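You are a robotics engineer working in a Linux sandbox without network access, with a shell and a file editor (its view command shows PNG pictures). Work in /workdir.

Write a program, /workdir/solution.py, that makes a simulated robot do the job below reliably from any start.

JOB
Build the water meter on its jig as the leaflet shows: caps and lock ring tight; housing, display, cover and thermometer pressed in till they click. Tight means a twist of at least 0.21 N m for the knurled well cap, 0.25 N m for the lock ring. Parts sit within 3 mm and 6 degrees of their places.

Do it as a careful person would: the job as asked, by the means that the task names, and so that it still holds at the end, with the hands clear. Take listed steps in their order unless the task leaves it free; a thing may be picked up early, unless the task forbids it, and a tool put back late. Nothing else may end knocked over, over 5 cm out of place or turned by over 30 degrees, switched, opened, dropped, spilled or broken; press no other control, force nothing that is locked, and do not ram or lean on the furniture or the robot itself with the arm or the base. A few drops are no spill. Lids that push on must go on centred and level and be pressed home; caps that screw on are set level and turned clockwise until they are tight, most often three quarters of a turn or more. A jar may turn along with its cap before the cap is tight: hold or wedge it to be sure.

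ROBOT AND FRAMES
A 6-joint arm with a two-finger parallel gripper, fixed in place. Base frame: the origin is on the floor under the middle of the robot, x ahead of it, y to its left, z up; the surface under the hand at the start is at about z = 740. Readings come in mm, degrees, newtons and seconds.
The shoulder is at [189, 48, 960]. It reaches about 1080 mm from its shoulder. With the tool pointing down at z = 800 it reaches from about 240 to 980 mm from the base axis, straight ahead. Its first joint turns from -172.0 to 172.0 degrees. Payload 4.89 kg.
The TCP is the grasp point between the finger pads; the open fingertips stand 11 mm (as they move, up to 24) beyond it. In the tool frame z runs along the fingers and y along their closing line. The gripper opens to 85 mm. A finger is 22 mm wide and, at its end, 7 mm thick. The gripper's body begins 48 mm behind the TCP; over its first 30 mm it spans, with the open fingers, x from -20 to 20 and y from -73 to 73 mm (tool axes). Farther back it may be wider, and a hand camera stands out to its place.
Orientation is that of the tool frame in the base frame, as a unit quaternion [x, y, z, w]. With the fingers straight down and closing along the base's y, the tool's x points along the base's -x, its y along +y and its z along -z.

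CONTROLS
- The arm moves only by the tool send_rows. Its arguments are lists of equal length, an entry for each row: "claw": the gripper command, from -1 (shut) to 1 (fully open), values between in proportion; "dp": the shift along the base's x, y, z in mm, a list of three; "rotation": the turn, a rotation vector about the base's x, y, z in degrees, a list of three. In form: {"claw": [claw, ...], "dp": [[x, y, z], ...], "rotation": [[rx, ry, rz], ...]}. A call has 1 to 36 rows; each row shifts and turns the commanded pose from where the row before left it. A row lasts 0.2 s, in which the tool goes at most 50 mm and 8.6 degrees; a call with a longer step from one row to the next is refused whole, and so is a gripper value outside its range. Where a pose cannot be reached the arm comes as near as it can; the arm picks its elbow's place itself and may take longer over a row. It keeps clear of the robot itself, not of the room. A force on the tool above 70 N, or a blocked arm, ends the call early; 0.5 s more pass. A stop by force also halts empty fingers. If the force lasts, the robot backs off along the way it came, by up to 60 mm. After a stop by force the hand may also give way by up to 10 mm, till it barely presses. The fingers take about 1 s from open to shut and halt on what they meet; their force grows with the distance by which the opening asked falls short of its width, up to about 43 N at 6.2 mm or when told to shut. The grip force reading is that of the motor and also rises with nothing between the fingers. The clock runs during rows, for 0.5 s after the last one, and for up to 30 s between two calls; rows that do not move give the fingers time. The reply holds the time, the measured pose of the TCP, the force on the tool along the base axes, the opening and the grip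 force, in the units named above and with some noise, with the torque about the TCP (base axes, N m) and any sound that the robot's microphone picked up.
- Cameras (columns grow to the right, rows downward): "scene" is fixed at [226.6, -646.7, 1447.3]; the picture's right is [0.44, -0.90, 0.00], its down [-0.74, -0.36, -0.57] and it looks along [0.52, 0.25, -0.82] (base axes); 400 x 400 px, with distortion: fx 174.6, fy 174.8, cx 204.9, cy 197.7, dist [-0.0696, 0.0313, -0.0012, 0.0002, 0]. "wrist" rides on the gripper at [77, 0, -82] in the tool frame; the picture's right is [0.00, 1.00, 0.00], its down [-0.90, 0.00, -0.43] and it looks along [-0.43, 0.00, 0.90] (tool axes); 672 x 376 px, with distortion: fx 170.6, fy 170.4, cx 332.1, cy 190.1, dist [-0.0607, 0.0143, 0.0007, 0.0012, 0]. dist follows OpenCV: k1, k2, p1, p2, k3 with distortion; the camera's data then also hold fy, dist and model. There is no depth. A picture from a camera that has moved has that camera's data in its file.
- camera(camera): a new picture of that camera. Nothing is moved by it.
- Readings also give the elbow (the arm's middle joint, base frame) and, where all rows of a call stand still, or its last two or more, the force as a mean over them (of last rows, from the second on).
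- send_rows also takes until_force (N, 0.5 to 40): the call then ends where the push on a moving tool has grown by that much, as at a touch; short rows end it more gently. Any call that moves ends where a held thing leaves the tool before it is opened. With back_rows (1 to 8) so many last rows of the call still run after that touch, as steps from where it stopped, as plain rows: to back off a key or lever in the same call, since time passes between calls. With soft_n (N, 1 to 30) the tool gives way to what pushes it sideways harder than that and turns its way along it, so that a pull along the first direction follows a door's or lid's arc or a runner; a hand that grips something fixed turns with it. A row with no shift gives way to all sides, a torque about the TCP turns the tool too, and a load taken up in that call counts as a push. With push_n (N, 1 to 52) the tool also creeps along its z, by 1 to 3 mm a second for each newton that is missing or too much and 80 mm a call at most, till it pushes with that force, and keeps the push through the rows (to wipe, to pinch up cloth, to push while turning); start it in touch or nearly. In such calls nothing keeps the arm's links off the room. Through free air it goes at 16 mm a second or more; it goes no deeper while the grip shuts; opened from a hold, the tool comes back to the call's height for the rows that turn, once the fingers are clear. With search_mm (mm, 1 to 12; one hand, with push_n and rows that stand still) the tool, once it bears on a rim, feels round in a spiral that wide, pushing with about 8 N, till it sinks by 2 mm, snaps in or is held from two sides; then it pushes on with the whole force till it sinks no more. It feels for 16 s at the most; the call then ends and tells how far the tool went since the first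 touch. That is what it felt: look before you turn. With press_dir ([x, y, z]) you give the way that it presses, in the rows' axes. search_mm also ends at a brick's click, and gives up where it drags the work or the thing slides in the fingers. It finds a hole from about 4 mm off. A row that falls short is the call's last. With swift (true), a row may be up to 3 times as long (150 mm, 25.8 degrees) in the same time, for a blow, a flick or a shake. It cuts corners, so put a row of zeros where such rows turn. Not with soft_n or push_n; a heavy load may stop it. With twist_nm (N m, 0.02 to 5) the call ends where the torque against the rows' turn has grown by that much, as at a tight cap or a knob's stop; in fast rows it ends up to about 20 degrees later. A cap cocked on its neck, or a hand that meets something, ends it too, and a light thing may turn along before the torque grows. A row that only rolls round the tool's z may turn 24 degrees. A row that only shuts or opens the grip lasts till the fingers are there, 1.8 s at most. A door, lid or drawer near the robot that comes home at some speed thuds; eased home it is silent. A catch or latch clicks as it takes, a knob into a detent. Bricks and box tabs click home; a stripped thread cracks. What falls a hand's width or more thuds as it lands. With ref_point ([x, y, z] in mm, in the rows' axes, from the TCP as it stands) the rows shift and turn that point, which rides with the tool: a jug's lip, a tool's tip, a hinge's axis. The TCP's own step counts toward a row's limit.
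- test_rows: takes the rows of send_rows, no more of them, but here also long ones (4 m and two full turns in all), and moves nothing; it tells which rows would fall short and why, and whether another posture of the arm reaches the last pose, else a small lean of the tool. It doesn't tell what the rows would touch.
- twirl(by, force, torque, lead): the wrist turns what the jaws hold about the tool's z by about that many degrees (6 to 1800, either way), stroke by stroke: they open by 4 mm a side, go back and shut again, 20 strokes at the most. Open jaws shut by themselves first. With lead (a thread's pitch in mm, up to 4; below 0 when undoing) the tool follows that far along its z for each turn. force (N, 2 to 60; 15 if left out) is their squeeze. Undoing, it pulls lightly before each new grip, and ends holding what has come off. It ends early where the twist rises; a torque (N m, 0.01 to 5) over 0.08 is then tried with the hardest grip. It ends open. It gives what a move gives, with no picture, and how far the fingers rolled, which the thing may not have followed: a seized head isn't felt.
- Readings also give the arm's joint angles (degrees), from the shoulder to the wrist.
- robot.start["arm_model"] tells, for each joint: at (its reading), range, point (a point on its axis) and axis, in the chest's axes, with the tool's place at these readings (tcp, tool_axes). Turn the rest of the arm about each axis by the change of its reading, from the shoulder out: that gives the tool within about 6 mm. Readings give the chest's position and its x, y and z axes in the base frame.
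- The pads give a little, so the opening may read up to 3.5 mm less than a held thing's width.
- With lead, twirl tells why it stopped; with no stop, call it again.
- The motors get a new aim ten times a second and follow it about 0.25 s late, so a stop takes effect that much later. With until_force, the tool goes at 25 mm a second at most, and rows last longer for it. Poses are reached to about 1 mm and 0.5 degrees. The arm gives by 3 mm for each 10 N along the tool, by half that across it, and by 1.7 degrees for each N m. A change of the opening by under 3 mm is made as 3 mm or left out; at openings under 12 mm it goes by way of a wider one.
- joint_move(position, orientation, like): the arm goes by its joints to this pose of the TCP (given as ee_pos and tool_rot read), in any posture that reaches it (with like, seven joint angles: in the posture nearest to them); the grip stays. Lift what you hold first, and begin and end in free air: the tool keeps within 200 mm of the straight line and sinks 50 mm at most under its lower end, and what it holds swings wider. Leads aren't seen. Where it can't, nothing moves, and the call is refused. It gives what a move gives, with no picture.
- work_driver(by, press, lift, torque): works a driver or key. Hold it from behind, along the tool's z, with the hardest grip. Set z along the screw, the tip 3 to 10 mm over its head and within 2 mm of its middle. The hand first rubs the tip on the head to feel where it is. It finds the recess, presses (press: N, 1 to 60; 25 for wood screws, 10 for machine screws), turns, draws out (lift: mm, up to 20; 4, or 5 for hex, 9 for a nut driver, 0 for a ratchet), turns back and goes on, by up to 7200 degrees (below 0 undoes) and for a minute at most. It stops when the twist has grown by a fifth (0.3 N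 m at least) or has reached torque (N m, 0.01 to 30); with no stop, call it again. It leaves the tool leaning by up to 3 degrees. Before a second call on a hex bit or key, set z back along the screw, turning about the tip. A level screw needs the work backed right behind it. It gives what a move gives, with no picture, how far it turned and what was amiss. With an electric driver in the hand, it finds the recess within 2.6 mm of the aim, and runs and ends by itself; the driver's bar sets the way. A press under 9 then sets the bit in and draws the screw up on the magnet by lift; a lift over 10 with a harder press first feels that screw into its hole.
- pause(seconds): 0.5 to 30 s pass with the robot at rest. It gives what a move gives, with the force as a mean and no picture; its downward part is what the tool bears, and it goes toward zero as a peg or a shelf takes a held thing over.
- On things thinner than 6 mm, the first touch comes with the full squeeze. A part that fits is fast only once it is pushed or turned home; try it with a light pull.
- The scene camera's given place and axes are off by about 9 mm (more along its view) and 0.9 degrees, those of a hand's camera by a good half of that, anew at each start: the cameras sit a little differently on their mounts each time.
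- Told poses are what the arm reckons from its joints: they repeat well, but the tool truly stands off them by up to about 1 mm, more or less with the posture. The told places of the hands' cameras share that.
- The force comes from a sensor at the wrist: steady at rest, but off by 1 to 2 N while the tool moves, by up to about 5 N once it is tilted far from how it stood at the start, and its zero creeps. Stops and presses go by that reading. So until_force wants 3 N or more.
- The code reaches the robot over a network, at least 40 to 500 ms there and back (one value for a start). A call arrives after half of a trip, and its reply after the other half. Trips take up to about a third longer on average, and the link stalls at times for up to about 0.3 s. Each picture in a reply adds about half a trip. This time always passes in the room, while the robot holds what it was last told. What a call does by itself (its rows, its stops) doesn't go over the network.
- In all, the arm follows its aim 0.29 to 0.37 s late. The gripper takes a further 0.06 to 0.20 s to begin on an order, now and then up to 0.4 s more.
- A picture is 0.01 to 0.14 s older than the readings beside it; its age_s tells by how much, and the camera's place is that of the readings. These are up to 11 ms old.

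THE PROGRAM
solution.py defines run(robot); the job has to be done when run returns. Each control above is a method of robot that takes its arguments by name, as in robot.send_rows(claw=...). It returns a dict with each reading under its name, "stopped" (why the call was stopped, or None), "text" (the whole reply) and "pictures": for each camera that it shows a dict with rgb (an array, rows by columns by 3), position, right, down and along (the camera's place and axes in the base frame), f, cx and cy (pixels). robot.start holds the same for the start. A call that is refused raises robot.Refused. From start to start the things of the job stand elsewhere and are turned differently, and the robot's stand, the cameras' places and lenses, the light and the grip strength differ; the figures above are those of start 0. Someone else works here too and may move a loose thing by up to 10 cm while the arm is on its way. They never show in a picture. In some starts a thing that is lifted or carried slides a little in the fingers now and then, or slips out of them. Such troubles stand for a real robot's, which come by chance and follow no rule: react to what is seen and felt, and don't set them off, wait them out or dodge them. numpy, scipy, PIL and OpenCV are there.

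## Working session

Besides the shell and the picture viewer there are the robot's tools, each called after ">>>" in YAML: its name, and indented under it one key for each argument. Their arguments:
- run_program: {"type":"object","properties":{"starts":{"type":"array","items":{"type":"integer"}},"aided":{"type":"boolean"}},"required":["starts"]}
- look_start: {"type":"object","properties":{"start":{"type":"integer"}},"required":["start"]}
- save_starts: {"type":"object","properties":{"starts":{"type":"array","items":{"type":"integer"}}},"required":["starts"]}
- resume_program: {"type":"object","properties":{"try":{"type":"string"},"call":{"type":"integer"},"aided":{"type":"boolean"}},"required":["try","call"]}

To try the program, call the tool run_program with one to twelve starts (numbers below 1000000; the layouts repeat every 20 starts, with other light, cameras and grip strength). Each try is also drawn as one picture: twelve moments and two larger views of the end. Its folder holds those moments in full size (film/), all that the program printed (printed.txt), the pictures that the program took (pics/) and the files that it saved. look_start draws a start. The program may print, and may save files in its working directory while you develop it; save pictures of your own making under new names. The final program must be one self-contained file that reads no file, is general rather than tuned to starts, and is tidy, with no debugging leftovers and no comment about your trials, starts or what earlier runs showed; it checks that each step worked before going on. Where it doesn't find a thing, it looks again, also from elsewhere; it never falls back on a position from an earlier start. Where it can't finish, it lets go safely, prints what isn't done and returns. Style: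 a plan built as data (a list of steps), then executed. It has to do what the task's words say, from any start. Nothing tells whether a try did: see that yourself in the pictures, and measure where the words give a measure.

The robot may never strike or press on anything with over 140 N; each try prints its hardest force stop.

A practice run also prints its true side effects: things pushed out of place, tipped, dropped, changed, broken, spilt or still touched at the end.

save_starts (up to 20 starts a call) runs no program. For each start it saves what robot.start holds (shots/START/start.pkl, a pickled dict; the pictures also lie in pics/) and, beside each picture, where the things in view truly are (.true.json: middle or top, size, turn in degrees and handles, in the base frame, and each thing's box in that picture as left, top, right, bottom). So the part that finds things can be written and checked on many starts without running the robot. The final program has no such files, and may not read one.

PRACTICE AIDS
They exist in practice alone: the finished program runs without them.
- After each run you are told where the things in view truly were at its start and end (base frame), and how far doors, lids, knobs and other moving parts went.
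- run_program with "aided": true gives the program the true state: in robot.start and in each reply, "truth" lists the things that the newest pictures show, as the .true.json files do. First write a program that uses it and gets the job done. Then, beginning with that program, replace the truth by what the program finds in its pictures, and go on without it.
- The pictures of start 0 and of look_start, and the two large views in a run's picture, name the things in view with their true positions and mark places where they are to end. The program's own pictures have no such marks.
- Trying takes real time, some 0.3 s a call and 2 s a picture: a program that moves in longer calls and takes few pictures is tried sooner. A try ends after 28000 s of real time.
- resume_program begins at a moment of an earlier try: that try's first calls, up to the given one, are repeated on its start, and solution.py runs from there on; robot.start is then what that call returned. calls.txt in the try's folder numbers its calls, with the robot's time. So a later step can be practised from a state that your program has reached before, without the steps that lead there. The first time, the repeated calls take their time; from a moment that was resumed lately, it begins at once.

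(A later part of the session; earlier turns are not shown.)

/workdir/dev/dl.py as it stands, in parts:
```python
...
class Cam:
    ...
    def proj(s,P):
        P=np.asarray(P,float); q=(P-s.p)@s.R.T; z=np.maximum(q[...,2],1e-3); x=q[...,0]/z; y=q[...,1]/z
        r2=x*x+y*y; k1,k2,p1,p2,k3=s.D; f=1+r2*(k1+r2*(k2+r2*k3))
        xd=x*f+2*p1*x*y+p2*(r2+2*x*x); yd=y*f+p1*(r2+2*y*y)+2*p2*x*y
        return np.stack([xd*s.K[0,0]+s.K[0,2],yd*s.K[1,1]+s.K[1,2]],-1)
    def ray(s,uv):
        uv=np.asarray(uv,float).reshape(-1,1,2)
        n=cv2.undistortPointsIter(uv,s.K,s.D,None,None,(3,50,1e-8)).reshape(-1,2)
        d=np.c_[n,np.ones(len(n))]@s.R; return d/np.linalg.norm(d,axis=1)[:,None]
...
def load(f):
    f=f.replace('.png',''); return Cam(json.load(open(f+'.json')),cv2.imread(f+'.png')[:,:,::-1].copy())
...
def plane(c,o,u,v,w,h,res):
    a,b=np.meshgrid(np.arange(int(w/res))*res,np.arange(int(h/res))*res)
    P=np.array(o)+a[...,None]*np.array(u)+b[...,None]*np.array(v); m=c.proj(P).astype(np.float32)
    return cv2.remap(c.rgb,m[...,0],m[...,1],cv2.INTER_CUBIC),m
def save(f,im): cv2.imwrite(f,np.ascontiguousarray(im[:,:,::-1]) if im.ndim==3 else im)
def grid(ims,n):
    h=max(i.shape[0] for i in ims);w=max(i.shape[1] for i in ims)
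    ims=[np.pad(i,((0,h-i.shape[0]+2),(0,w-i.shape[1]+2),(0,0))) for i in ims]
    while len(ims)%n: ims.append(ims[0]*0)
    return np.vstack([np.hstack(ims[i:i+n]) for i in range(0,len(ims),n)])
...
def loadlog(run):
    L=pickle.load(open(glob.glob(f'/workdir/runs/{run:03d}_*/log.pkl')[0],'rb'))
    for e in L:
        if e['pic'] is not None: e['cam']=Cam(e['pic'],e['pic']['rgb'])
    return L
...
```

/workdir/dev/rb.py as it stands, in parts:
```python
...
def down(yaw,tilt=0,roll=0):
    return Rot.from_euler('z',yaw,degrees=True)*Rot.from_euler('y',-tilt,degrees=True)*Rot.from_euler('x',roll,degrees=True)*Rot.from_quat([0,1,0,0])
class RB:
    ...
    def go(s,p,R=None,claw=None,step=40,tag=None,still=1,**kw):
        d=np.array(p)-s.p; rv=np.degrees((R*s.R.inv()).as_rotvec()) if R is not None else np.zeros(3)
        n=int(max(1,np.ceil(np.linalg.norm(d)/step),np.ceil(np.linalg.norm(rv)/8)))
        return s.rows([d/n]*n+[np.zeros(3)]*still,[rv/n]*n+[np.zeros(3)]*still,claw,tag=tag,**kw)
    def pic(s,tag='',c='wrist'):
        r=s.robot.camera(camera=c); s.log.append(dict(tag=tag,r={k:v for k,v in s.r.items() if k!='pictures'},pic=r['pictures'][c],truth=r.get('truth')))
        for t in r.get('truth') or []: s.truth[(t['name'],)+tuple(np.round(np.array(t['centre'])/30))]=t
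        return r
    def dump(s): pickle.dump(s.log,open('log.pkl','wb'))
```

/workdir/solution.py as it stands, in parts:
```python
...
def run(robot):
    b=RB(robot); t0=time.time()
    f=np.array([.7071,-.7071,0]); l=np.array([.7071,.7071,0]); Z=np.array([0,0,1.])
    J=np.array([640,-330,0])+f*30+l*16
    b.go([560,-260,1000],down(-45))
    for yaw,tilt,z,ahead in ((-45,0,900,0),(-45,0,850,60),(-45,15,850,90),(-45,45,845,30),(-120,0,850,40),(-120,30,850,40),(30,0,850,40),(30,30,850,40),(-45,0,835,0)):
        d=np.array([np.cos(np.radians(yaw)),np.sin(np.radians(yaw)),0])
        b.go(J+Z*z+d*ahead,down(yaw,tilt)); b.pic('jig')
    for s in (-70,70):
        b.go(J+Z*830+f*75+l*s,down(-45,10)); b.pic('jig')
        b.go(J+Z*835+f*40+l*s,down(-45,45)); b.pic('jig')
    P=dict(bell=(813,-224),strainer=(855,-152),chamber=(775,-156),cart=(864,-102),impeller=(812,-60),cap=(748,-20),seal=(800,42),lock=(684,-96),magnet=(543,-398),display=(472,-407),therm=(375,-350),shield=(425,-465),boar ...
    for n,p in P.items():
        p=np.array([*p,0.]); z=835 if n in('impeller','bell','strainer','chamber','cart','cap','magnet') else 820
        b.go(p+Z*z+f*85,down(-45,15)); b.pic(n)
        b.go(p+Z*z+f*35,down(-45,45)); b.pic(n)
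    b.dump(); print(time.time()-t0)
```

View /workdir/dev/a.png

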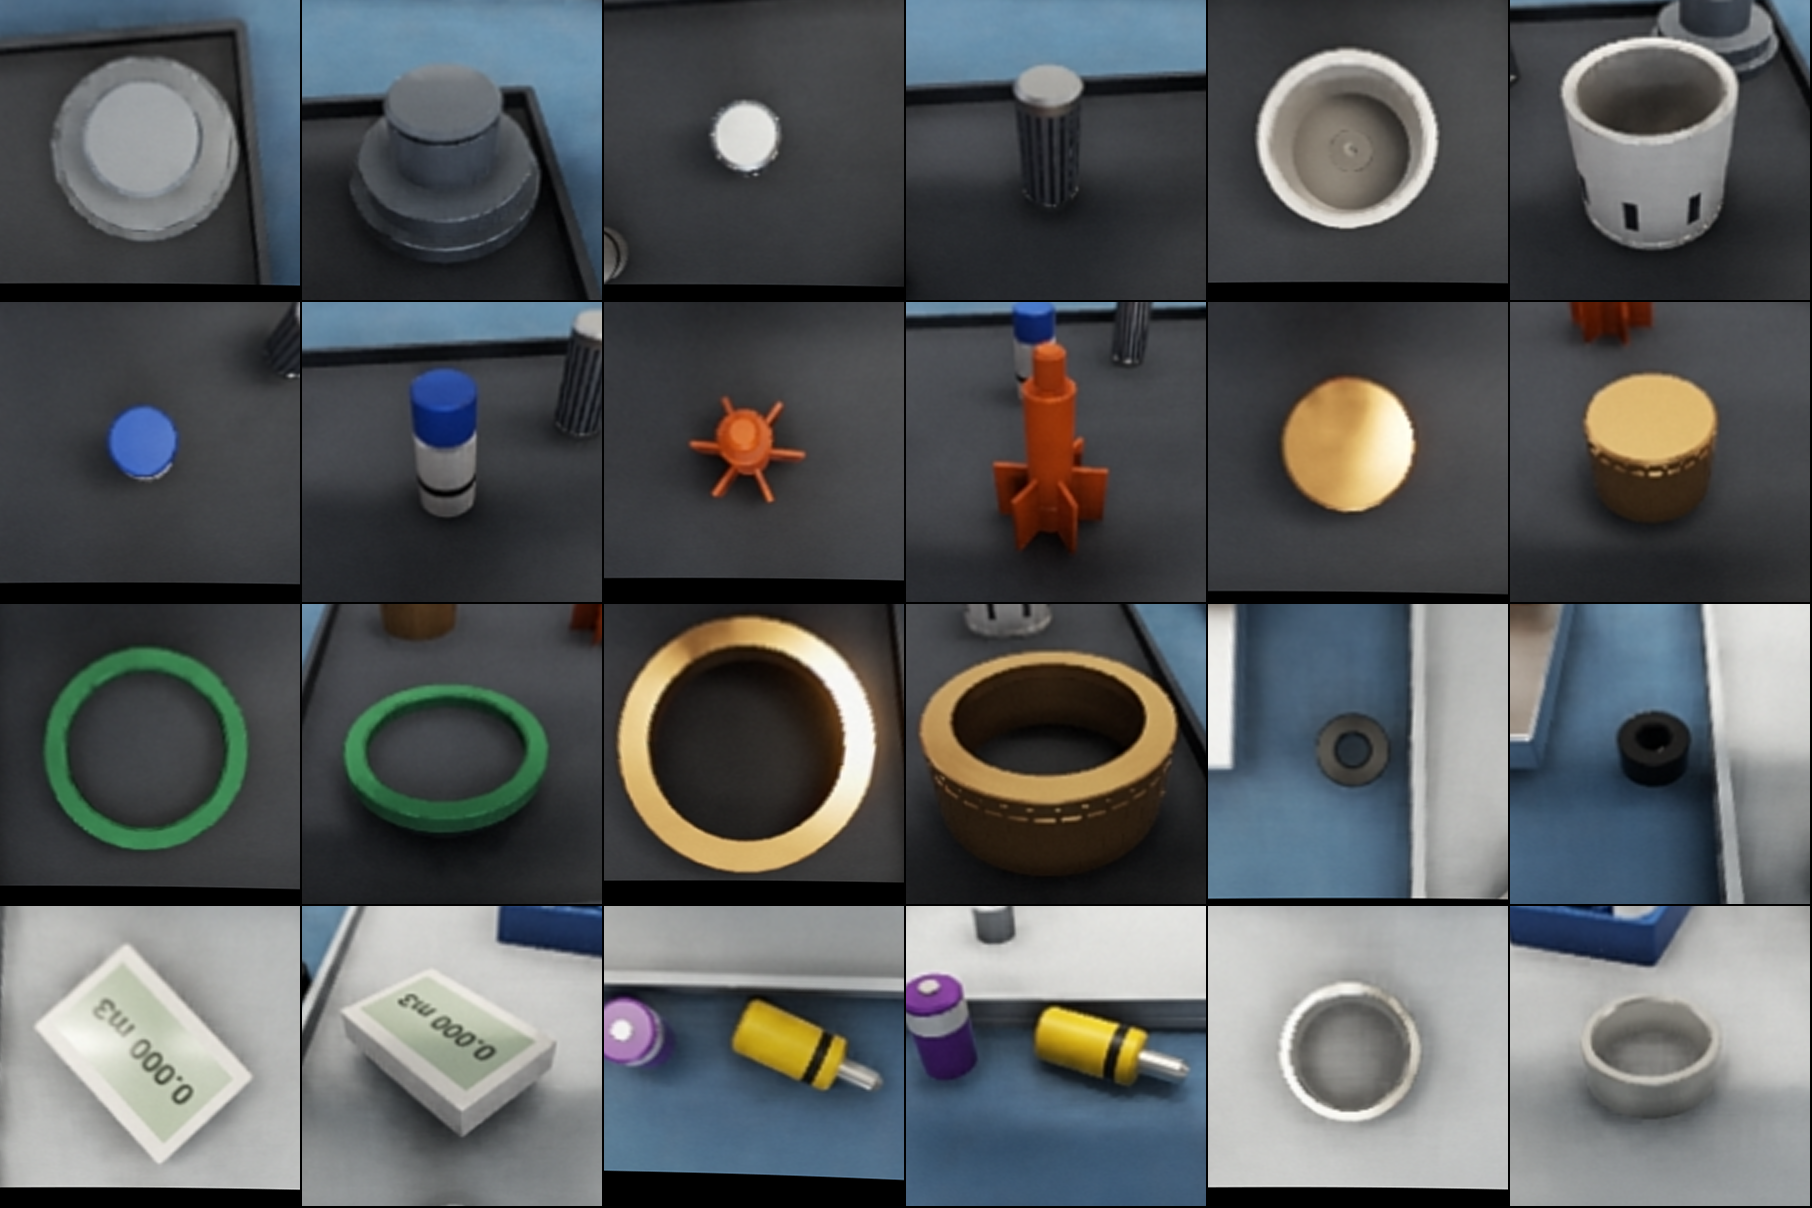

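View /workdir/dev/b.png

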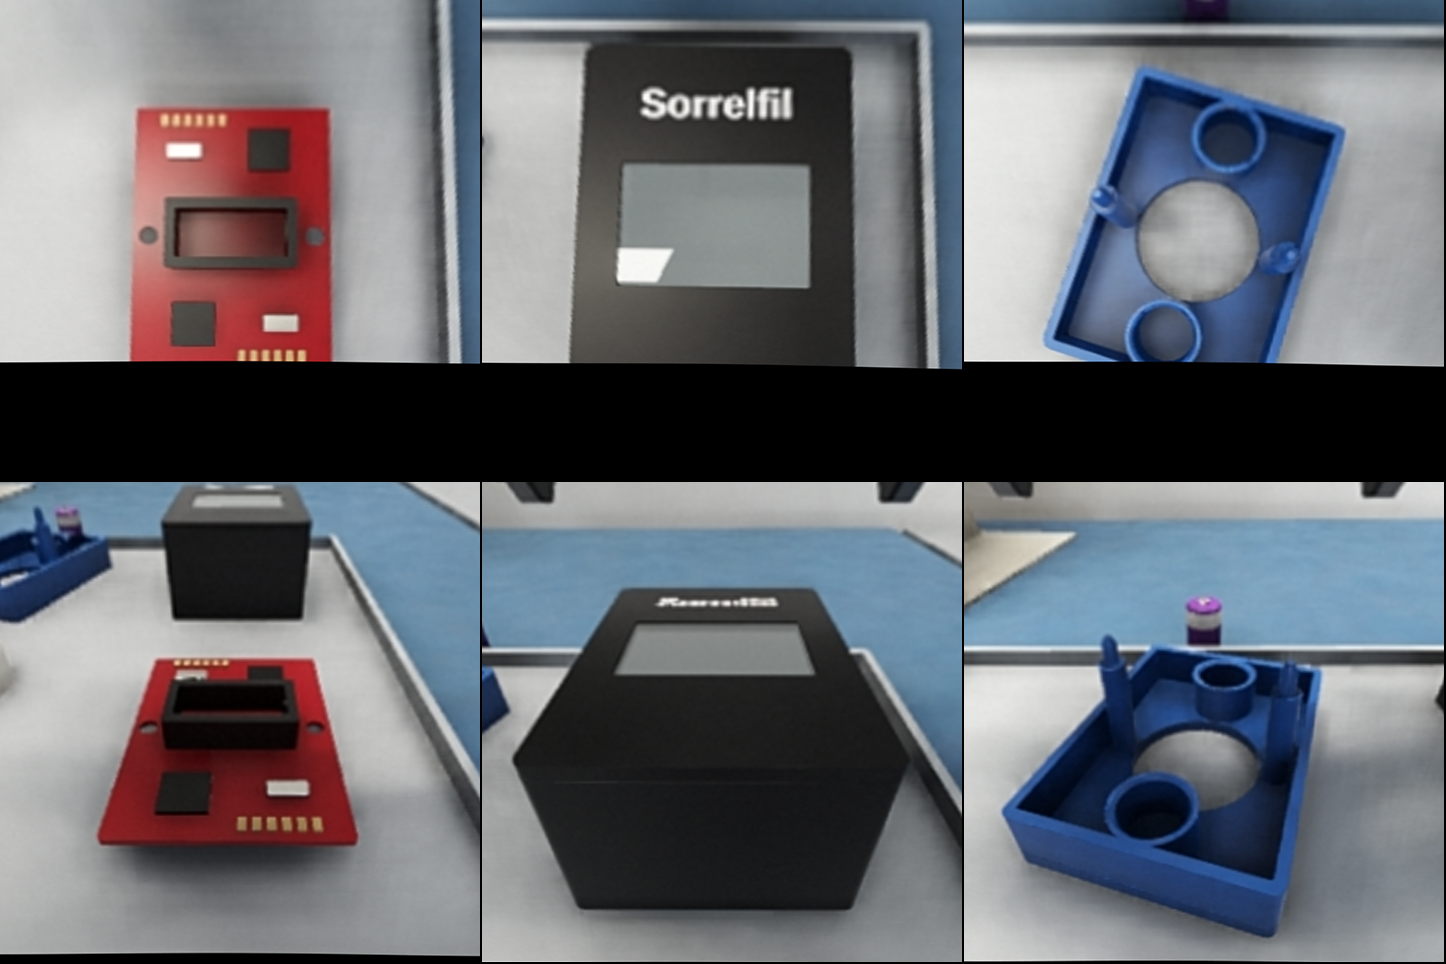

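View /workdir/dev/c.png

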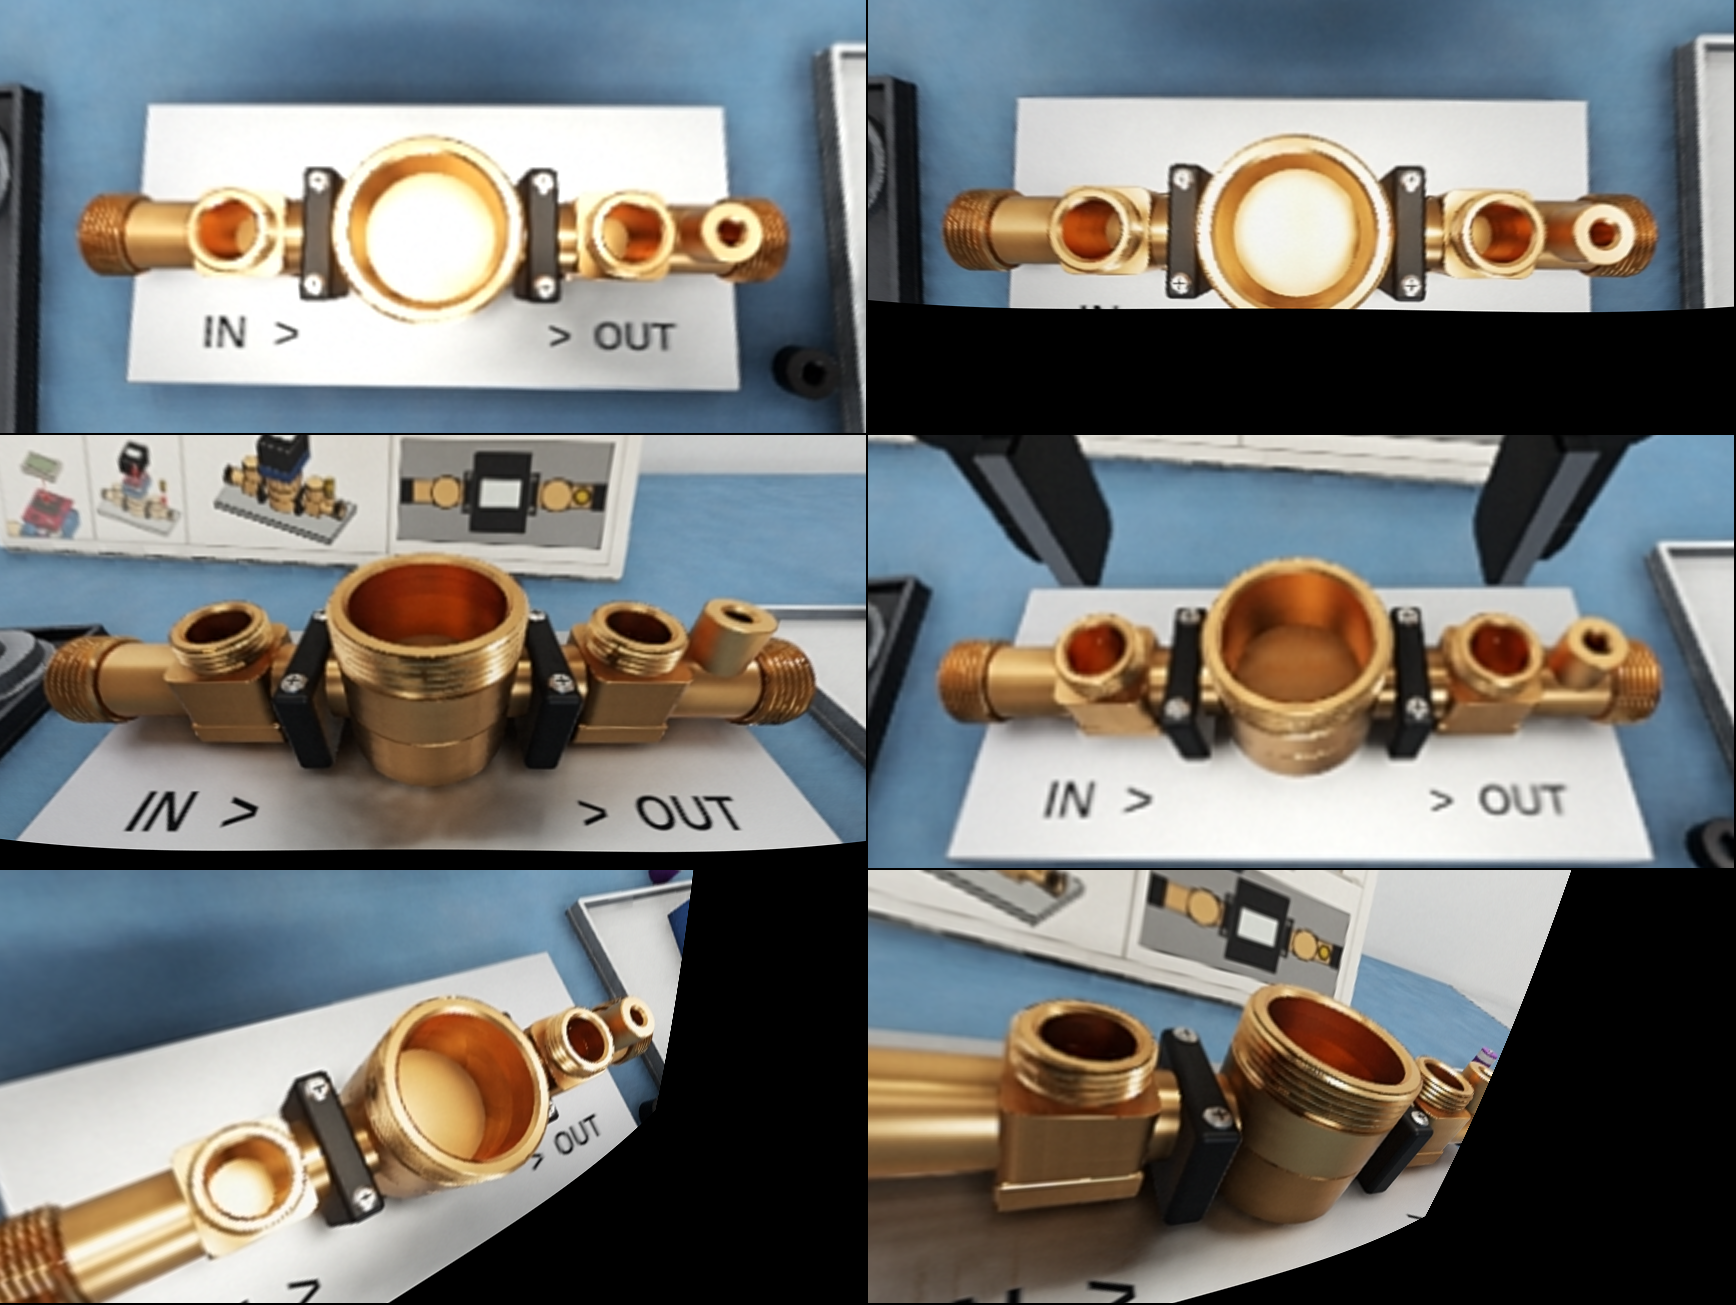

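```bash
cd /workdir/dev; cat > ba.py <<'EOF'
from dl import *
from scipy.optimize import least_squares
import copy
def corrected(c,x):
    d=copy.copy(c); d.p=c.p+x[:3]@c.R; d.R=Rot.from_rotvec(np.radians(x[3:6])).as_matrix().T@c.R; return d
def matches(cams):
    sift=cv2.SIFT_create(contrastThreshold=0.02); F=[]
    mask=np.full((752,1344),255,np.uint8); cv2.fillPoly(mask,[np.array([(50,376),(150,275),(250,215),(275,215),(275,320),(390,320),(390,215),(415,215),(520,275),(620,376)])*2],0)
    for c in cams:
        g=cv2.resize(cv2.cvtColor(c.rgb,cv2.COLOR_RGB2GRAY),None,fx=2,fy=2,interpolation=cv2.INTER_CUBIC)
        k,d=sift.detectAndCompute(g,mask); uv=(np.array([p.pt for p in k])-0.25+0.5)/2-0.5
        F.append((c.ray(uv)@c.R.T,d))
    M=[]
    for i in range(len(cams)):
        for j in range(i):
            if np.linalg.norm(cams[i].p-cams[j].p)>300: continue
            m=[a for a,b in cv2.BFMatcher().knnMatch(F[i][1],F[j][1],2) if a.distance<0.7*b.distance]
            for a in m: M.append(np.r_[i,j,F[i][0][a.queryIdx],F[j][0][a.trainIdx]])
    return np.array(M)
def resid(x,cams,M):
    cs=[corrected(c,x) for c in cams]; P=np.array([c.p for c in cs]);R=np.array([c.R for c in cs])
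    i=M[:,0].astype(int);j=M[:,1].astype(int)
    a=np.einsum('ni,nij->nj',M[:,2:5],R[i]);b=np.einsum('ni,nij->nj',M[:,5:8],R[j]);t=P[j]-P[i]
    return 170*np.sum(np.cross(a,b)*t,1)/np.sqrt(np.sum(np.cross(t,a)**2,1)+np.sum(np.cross(t,b)**2,1))
def calib(cams):
    M=matches(cams);x=np.zeros(6)
    for th in(8,2,1):
        m=M[np.abs(resid(x,cams,M))<th]; s=least_squares(resid,x,args=(cams,m),loss='cauchy',f_scale=th/4);x=s.x
    r=resid(x,cams,m); print(len(M),len(m),np.round(x,2),'med',np.median(np.abs(r)).round(3),'sd',np.round(np.sqrt(np.diag(np.linalg.inv(s.jac.T@s.jac)))*0.3,3))
    return x
if __name__=='__main__':
    L=loadlog(6)[1:]; cams=[e['cam'] for e in L]
    calib(cams[:13]);calib(cams[:9]);calib(cams[13:29]);calib(cams[29:]);calib(cams)
EOF
time python3 ba.py
```

```text
6975 4289 [-3.08 -1.09 -1.67 -0.3   0.4   0.03] med 0.115 sd [0.044 0.077 0.064 0.017 0.013 0.012]
2998 1827 [-3.12 -1.07 -1.82 -0.31  0.42  0.01] med 0.126 sd [0.104 0.106 0.13  0.022 0.026 0.019]
10919 7703 [-4.26 -1.11 -1.24 -0.38  0.53  0.05] med 0.093 sd [3.184 0.193 0.096 0.013 0.013 0.01 ]
4597 2732 [ 6.36 -1.59 -1.79 -0.35  0.45  0.09] med 0.082 sd [8.137 0.359 0.22  0.027 0.03  0.016]
34436 21541 [-3.31 -1.38 -1.39 -0.36  0.44  0.05] med 0.101 sd [0.032 0.049 0.033 0.007 0.007 0.004]
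real	1m31.949s
user	2m27.177s
sys	0m4.004s
```

```bash
cd /workdir/dev
python3 -c "
from ba import *
L=loadlog(6)[1:]; x=np.array([-3.1,-1.1,-1.7,-0.3,0.4,0.03]); C=[corrected(e['cam'],x) for e in L]
f=np.array([.7071,-.7071,0]); l=np.array([.7071,.7071,0]); J=np.array([640,-330,0])+f*30+l*16
ims=[]
for k,z in ((1,750),(2,802),(9,791),(11,791),(3,750),(8,750)):
  im=plane(C[k],J+[0,0,z]+f*62.5+l*125,-l,-f,250,125,0.3125)[0].copy()
  for g in range(-120,121,10): cv2.line(im,(int(400+g*3.2),0),(int(400+g*3.2),8 if g%50 else 400),(0,255,0),1)
  for g in range(-60,61,10): cv2.line(im,(0,int(200+g*3.2)),(8 if g%50 else 800,int(200+g*3.2)),(0,255,0),1)
  ims.append(im)
save('a.png',grid(ims,2))
"
```

```text
(no output)
```

View /workdir/dev/a.png

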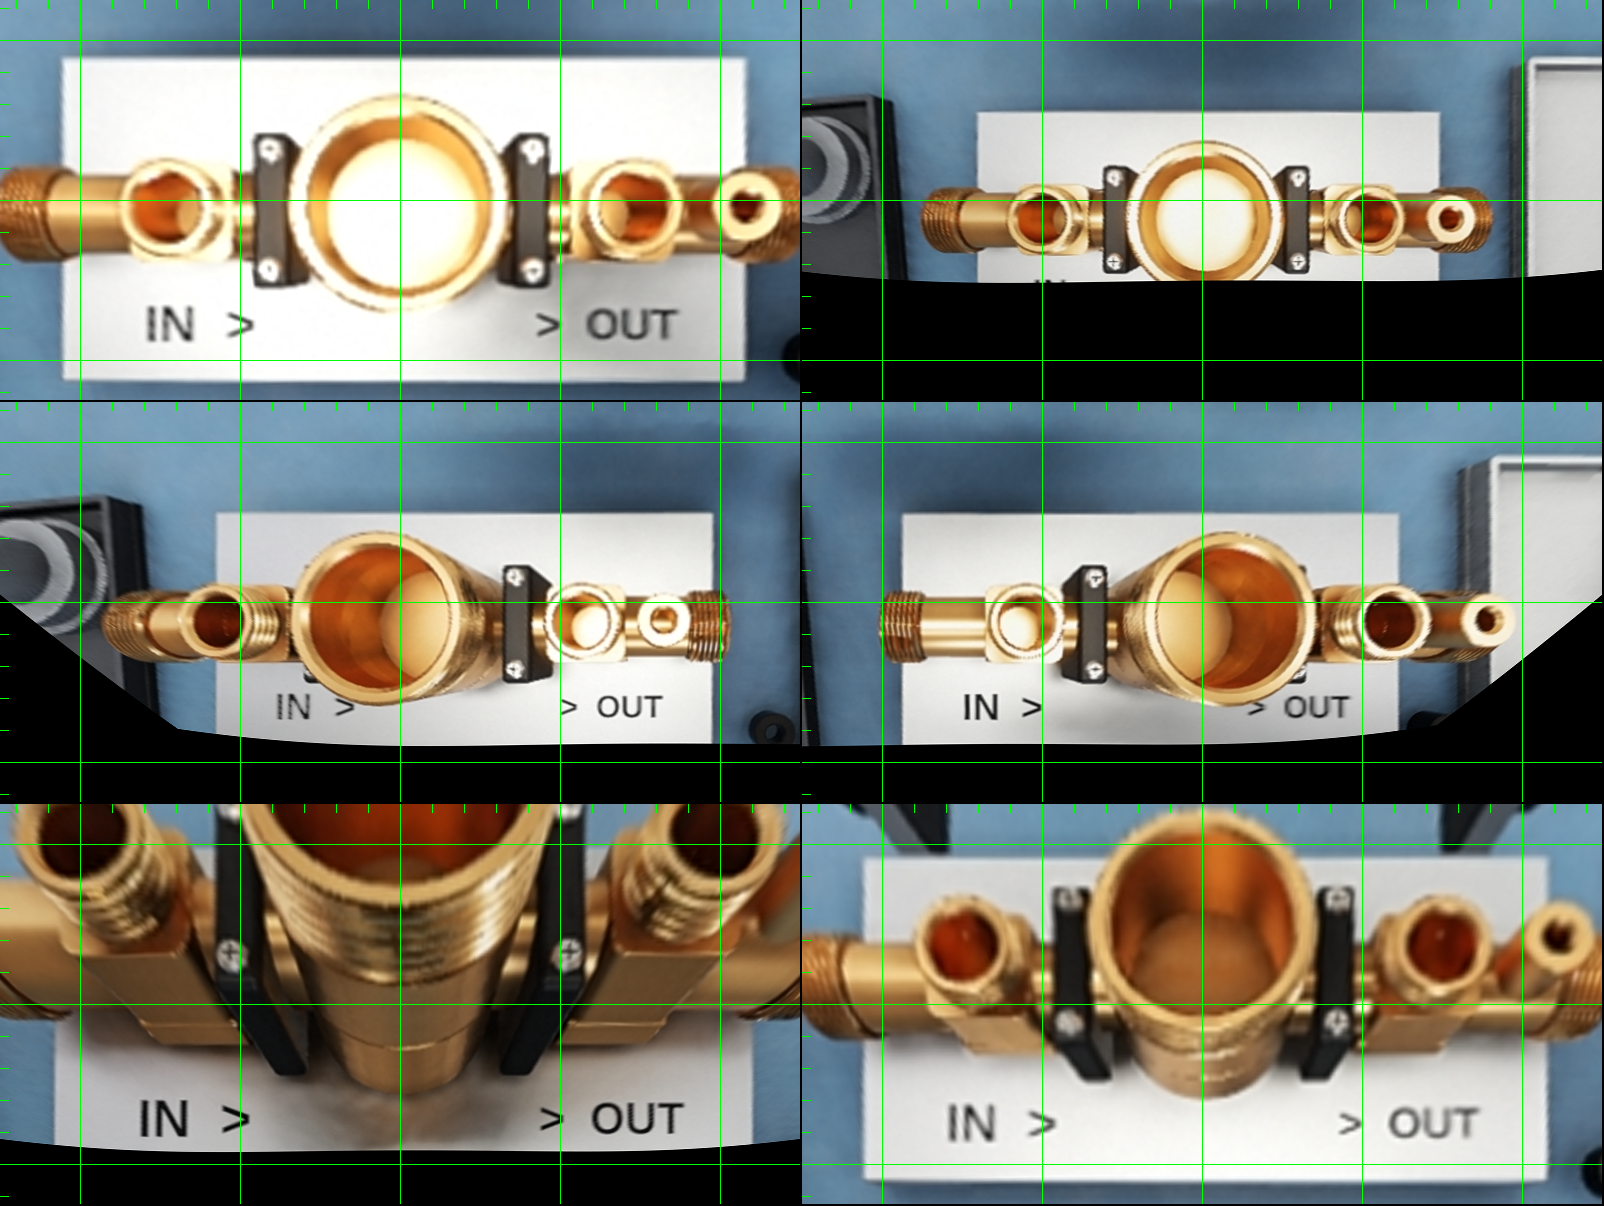

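```bash
cd /workdir/dev; cat > meas.py <<'EOF'
from ba import *
def prof(c,P,T,w):
    uv=c.proj(P);t=c.proj(P+0.1*T)-uv;t/=np.linalg.norm(t,axis=1)[:,None]+1e-9;n=np.c_[-t[:,1],t[:,0]]
    s=np.arange(-w-0.5,w+0.51,0.25);m=(uv[:,None]+s[None,:,None]*n[:,None]).astype(np.float32)
    if not hasattr(c,'sm'): c.sm=cv2.GaussianBlur(c.rgb.astype(np.float32),(0,0),0.5)
    v=cv2.remap(c.sm,m[...,0],m[...,1],cv2.INTER_CUBIC);d=np.linalg.norm(v[:,4:]-v[:,:-4],axis=2);s=s[2:-2]
    k=d.argmax(1);ok=(k>0)&(k<len(s)-1)&(uv[:,0]>4)&(uv[:,0]<667)&(uv[:,1]>4)&(uv[:,1]<371);k=np.clip(k,1,len(s)-2);i=np.arange(len(k))
    a,b,e=d[i,k-1],d[i,k],d[i,k+1];off=s[k]+0.125*(a-e)/np.minimum(a-2*b+e,-1e-6)
    return uv+off[:,None]*n,n,ok*np.minimum(b/20,1)
def fitg(fn,x,cams,ws=(2.5,2,1.5,1.25,1.25),he=False):
    x=np.r_[x,np.zeros(6)] if he else np.array(x,float)
    def cs(x): return [corrected(c,x[-6:]) for c in cams] if he else cams
    for w in ws:
        O=[prof(c,*fn(x,c),w) for c in cs(x)]
        def res(x): return np.concatenate([np.sum((c.proj(fn(x,c)[0])-o[0])*o[1],1)*o[2] for c,o in zip(cs(x),O)])
        s=least_squares(res,x,loss='cauchy',f_scale=0.3);x=s.x
    return x,np.median(np.abs(s.fun[s.fun!=0]))
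def circ(x,y,z,r,n=60):
    a=np.linspace(0,2*np.pi,n,endpoint=False);return np.c_[x+r*np.cos(a),y+r*np.sin(a),z+0*a],np.c_[-np.sin(a),np.cos(a),0*a]
def rect(x,y,z,yaw,a,b,n=30,m=0.9):
    u=np.array([np.cos(np.radians(yaw)),np.sin(np.radians(yaw)),0]);v=np.array([-u[1],u[0],0]);t=np.linspace(-m,m,n)[:,None];o=np.array([x,y,z])
    return np.vstack([o+u*a/2+t*v*b/2,o-u*a/2+t*v*b/2,o+v*b/2+t*u*a/2,o-v*b/2+t*u*a/2]),np.repeat([v,v,u,u],n,0)
np.set_printoptions(precision=2,suppress=True,linewidth=160)
if __name__=='__main__':
    L=loadlog(6)[1:]; x=np.array([-3.1,-1.1,-1.7,-0.3,0.4,0.03]); C=[corrected(e['cam'],x) for e in L]
    f=np.array([.7071,-.7071,0]); l=np.array([.7071,.7071,0]); J=np.array([640,-330,0])+f*25+l*15
    x,e=fitg(lambda x,c:rect(*x),[J[0],J[1],750,-135,212,100],C[:9]);print('plate',x,e)
    O=np.r_[x[:2],0];u=np.array([np.cos(np.radians(x[3])),np.sin(np.radians(x[3])),0]);v=np.array([-u[1],u[0],0])
    for n,a,z,r,ks in(('bowl in',0,802,20.3,range(13)),('bowl out',0,802,24.3,range(13)),('in well',-56,790,8.5,range(11)),('out well',56,790,8.5,[0,1,2,3,4,5,6,7,8,11,12]),('well o',56,790,11,[0,1,2,3,4,5,6,7,8,11,12]),('sock',82,792,3.8,[0,1,2,3,4,5,6,7,8,11,12]),('sock o',82,792,8,[0,1,2,3,4,5,6,7,8,11,12])):
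        p=O+u*a;y,e=fitg(lambda x,c:circ(*x),[p[0],p[1],z,r],[C[k] for k in ks]);d=np.r_[y[:2],0]-O;print(n,np.array([d@u,d@v,y[2],y[3]]),round(e,2))
    for n,c0,z,r in(('bell',(813,-224),775,13.5),('strainer',(855,-152),782,7.5),('chamber',(775,-156),782,19.5),('chamber',(775,-156),782,16.5),('cart',(864,-102),782,7.5),('cap',(748,-20),766,15.5),('seal',(800,42),755,25),('seal',(800,42),755,20.5),('lock',(684,-96),768,29.5),('lock',(684,-96),768,22.5),('magnet',(543,-398),749,9),('magnet',(543,-398),749,4.5),('shield',(425,-465),756,17),('shield',(425,-465),756,14.5)):
        y,e=fitg(lambda x,c:circ(*x),[*c0,z,r],[c for c,q in zip(C,L) if q['tag']==n]);print(n,y,round(e,2))
    for n,c0,z,yaw,a,b in(('display',(472,-407),761,-2,44,30),('board',(334,-507),756,-135,51,68),('board',(334,-507),765,-135,32,17),('cover',(423,-595),784,-135,58,78),('cover',(423,-595),784,-135,40,26),('housing',(503,-519),760,-152,58,78)):
        y,e=fitg(lambda x,c:rect(*x,m=.8),[*c0,z,yaw,a,b],[c for c,q in zip(C,L) if q['tag']==n]);print(n,y,round(e,2))
EOF
time python3 meas.py
```

```text
plate [ 667.26 -336.19  754.08 -135.05  208.32   98.81] 0.16115912851694783
bowl in [ -0.21   0.25 802.41  21.01] 0.24
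bowl out [ -0.1    0.37 802.08  24.39] 0.35
in well [-56.13   0.37 792.13   8.29] 0.3
out well [ 56.28   0.29 792.06   8.74] 0.41
well o [ 55.58  -0.2  790.61   9.73] 0.45
sock [ 81.8    0.15 792.45   4.14] 0.37
sock o [ 80.93   0.33 796.06   7.92] 0.26
bell [ 812.77 -224.35  773.32   13.01] 0.17
strainer [ 854.99 -152.78  781.21    7.75] 0.15
chamber [ 774.83 -156.08  782.46   19.29] 0.16
chamber [ 774.82 -156.01  781.71   16.32] 0.17
cart [ 863.12 -102.26  781.25    7.26] 0.3
cap [747.89 -20.06 766.75  14.89] 0.18
seal [799.49  41.09 755.04  24.87] 0.21
seal [799.46  41.15 754.63  19.8 ] 0.22
lock [684.03 -96.91 767.82  29.22] 0.13
lock [684.06 -96.89 767.85  22.46] 0.1
magnet [ 542.25 -398.24  748.72    9.12] 0.15
magnet [ 542.07 -398.29  749.64    4.59] 0.19
shield [ 424.48 -464.81  756.56   16.57] 0.16
shield [ 424.51 -464.96  756.53   14.5 ] 0.19
display [ 470.96 -406.72  761.19   -1.75   43.81   29.88] 0.15
board [ 333.83 -507.04  756.15 -135.2    50.74   67.85] 0.09
board [ 333.86 -507.02  765.13 -134.93   31.81   17.51] 0.09
cover [ 422.19 -595.63  784.17 -135.11   57.91   77.97] 0.06
cover [ 422.22 -595.77  784.02 -134.97   39.41   25.61] 0.12
housing [ 502.96 -519.27  760.41 -152.29   57.94   78.2 ] 0.11
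real	0m11.441s
user	0m11.327s
sys	0m0.257s
```

```bash
mkdir -p /workdir/dev/src; cd /workdir/dev; cat > bench_test.py <<'EOF'
from dl import *
def bench(cams):
    res=5.;o=np.array([-300,-1300,742.]);votes=0
    for c in cams:
        im,m=plane(c,o,(1,0,0),(0,1,0),1800,2200,res)
        a,b=np.meshgrid(np.arange(im.shape[1])*res,np.arange(im.shape[0])*res);q=(o+np.dstack([a,b,0*a])-c.p)@c.R.T
        ok=(q[...,2]>0)&(np.hypot(q[...,0],q[...,1])<2.6*q[...,2])
        h=cv2.cvtColor(cv2.GaussianBlur(im,(0,0),1),cv2.COLOR_RGB2HSV)
        votes=votes|(ok&(h[...,0]>95)&(h[...,0]<115)&(h[...,1]>70)&(h[...,2]>40))
    m=cv2.morphologyEx(votes.astype(np.uint8),cv2.MORPH_OPEN,np.ones((3,3)))
    n,lab,st,_=cv2.connectedComponentsWithStats(cv2.dilate(m,np.ones((5,5))));k=1+st[1:,4].argmax()
    pts=np.argwhere((lab==k)&(m>0))[:,::-1]*res+o[:2]
    (cx,cy),(w,h),a=cv2.minAreaRect(pts.astype(np.float32))
    if w<h: a+=90;w,h=h,w
    return np.array([cx,cy]),w,h,a%180,(lab==k)*127+m*128
if __name__=='__main__':
  ims=[]
  for s in range(20):
    c,w,h,a,m=bench([load(f'../shots/{s}/pics/000_{n}') for n in('scene','wrist')]);print(s,c.round(),round(w),round(h),round(a));ims.append(np.dstack([m]*3).astype(np.uint8)[::2,::2])
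  save('a.png',grid(ims,7))
EOF
python3 bench_test.py
```

```text
0 [ 682. -408.] 1093 633 45
1 [ 670. -260.] 1039 622 45
2 [ 714. -381.] 1078 636 45
3 [ 574. -386.] 1078 643 45
4 [ 714. -443.] 1063 641 46
5 [ 782. -377.] 1096 645 45
6 [ 685. -268.] 1078 654 45
7 [ 646. -305.] 1084 640 46
8 [ 683. -428.] 1074 665 45
9 [ 754. -410.] 1073 623 45
10 [ 610. -335.] 1073 634 45
11 [ 638. -244.] 1060 609 44
12 [ 585. -428.] 1036 619 45
13 [ 706. -379.] 1050 622 45
14 [ 634. -325.] 1053 628 44
15 [ 629. -318.] 1115 901 46
16 [ 649. -436.] 1075 633 45
17 [ 572. -322.] 1093 649 45
18 [ 648. -310.] 1085 633 45
19 [ 826. -329.] 1078 658 45
```

View /workdir/dev/a.png

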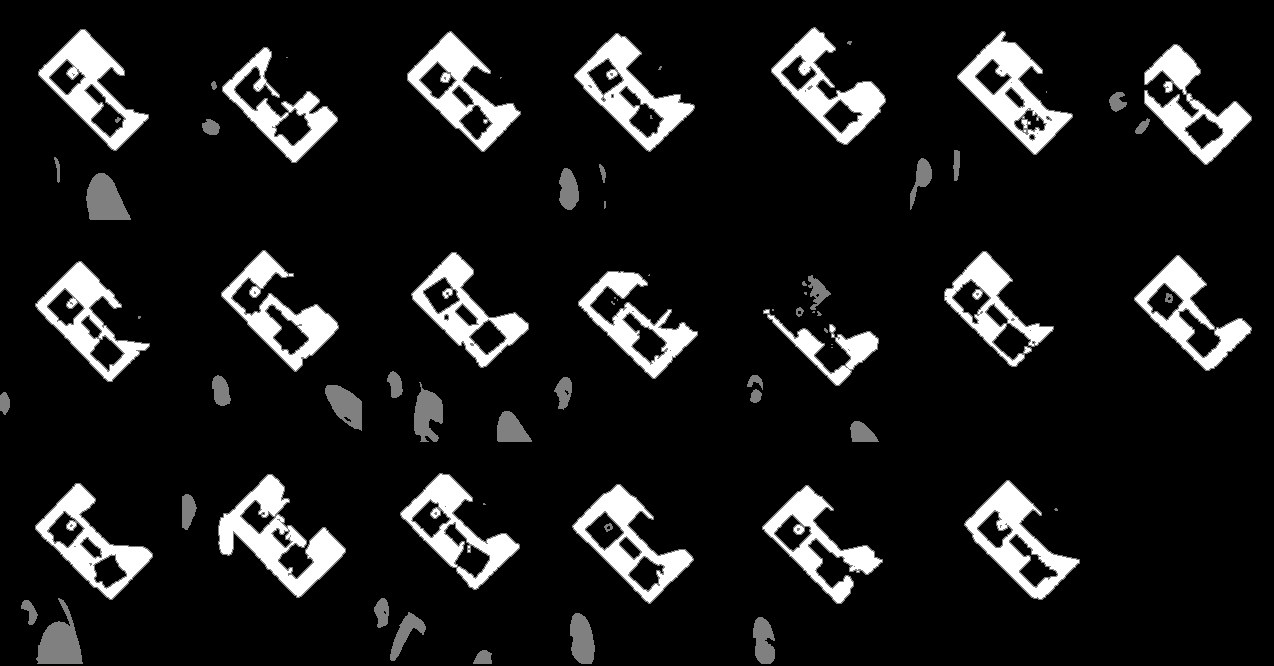

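```bash
cd /workdir; cat > solution.py <<'EOF'
import sys; sys.path.insert(0,'/workdir/dev')
from rb import *
from dl import Cam
from bench_test import bench
def run(robot):
    b=RB(robot); t0=time.time()
    c,w,h,a,_=bench([Cam(p,p['rgb']) for p in robot.start['pictures'].values()])
    f=np.array([.7071,-.7071,0]); l=np.array([.7071,.7071,0]); Z=np.array([0,0,1.])
    J=np.r_[c,0]-f*(55 if h<700 else -70)
    def view(x,y,z,yaw,tilt,tag):
        R=down(-45+yaw,tilt); cam=J-l*x+f*y+Z*z; p=cam-R.apply([77,0,-82])
        w=p-R.apply([0,0,142])-[60,0,0]; r=np.hypot(*w[:2])
        if r>880: p[:2]-=w[:2]/r*(r-880)
        b.go(p,R); b.pic(tag)
    view(0,-110,1090,0,0,'hover')
    for x,y in((150,-150),(350,-150),(350,-10),(150,-10)): view(x,y,945,0,0,'survey')
    view(50,-50,925,60,0,'cal'); view(60,-90,880,40,30,'cal'); view(0,-10,920,0,0,'cal'); view(-60,-90,880,-40,30,'cal'); view(-50,-50,925,-60,0,'cal')
    for x,y in((-150,-10),(-350,-10),(-350,-150),(-150,-150)): view(x,y,945,0,0,'survey')
    b.dump(); print('real',time.time()-t0,time.strftime('%X'))
EOF
```

```text
(no output)
```

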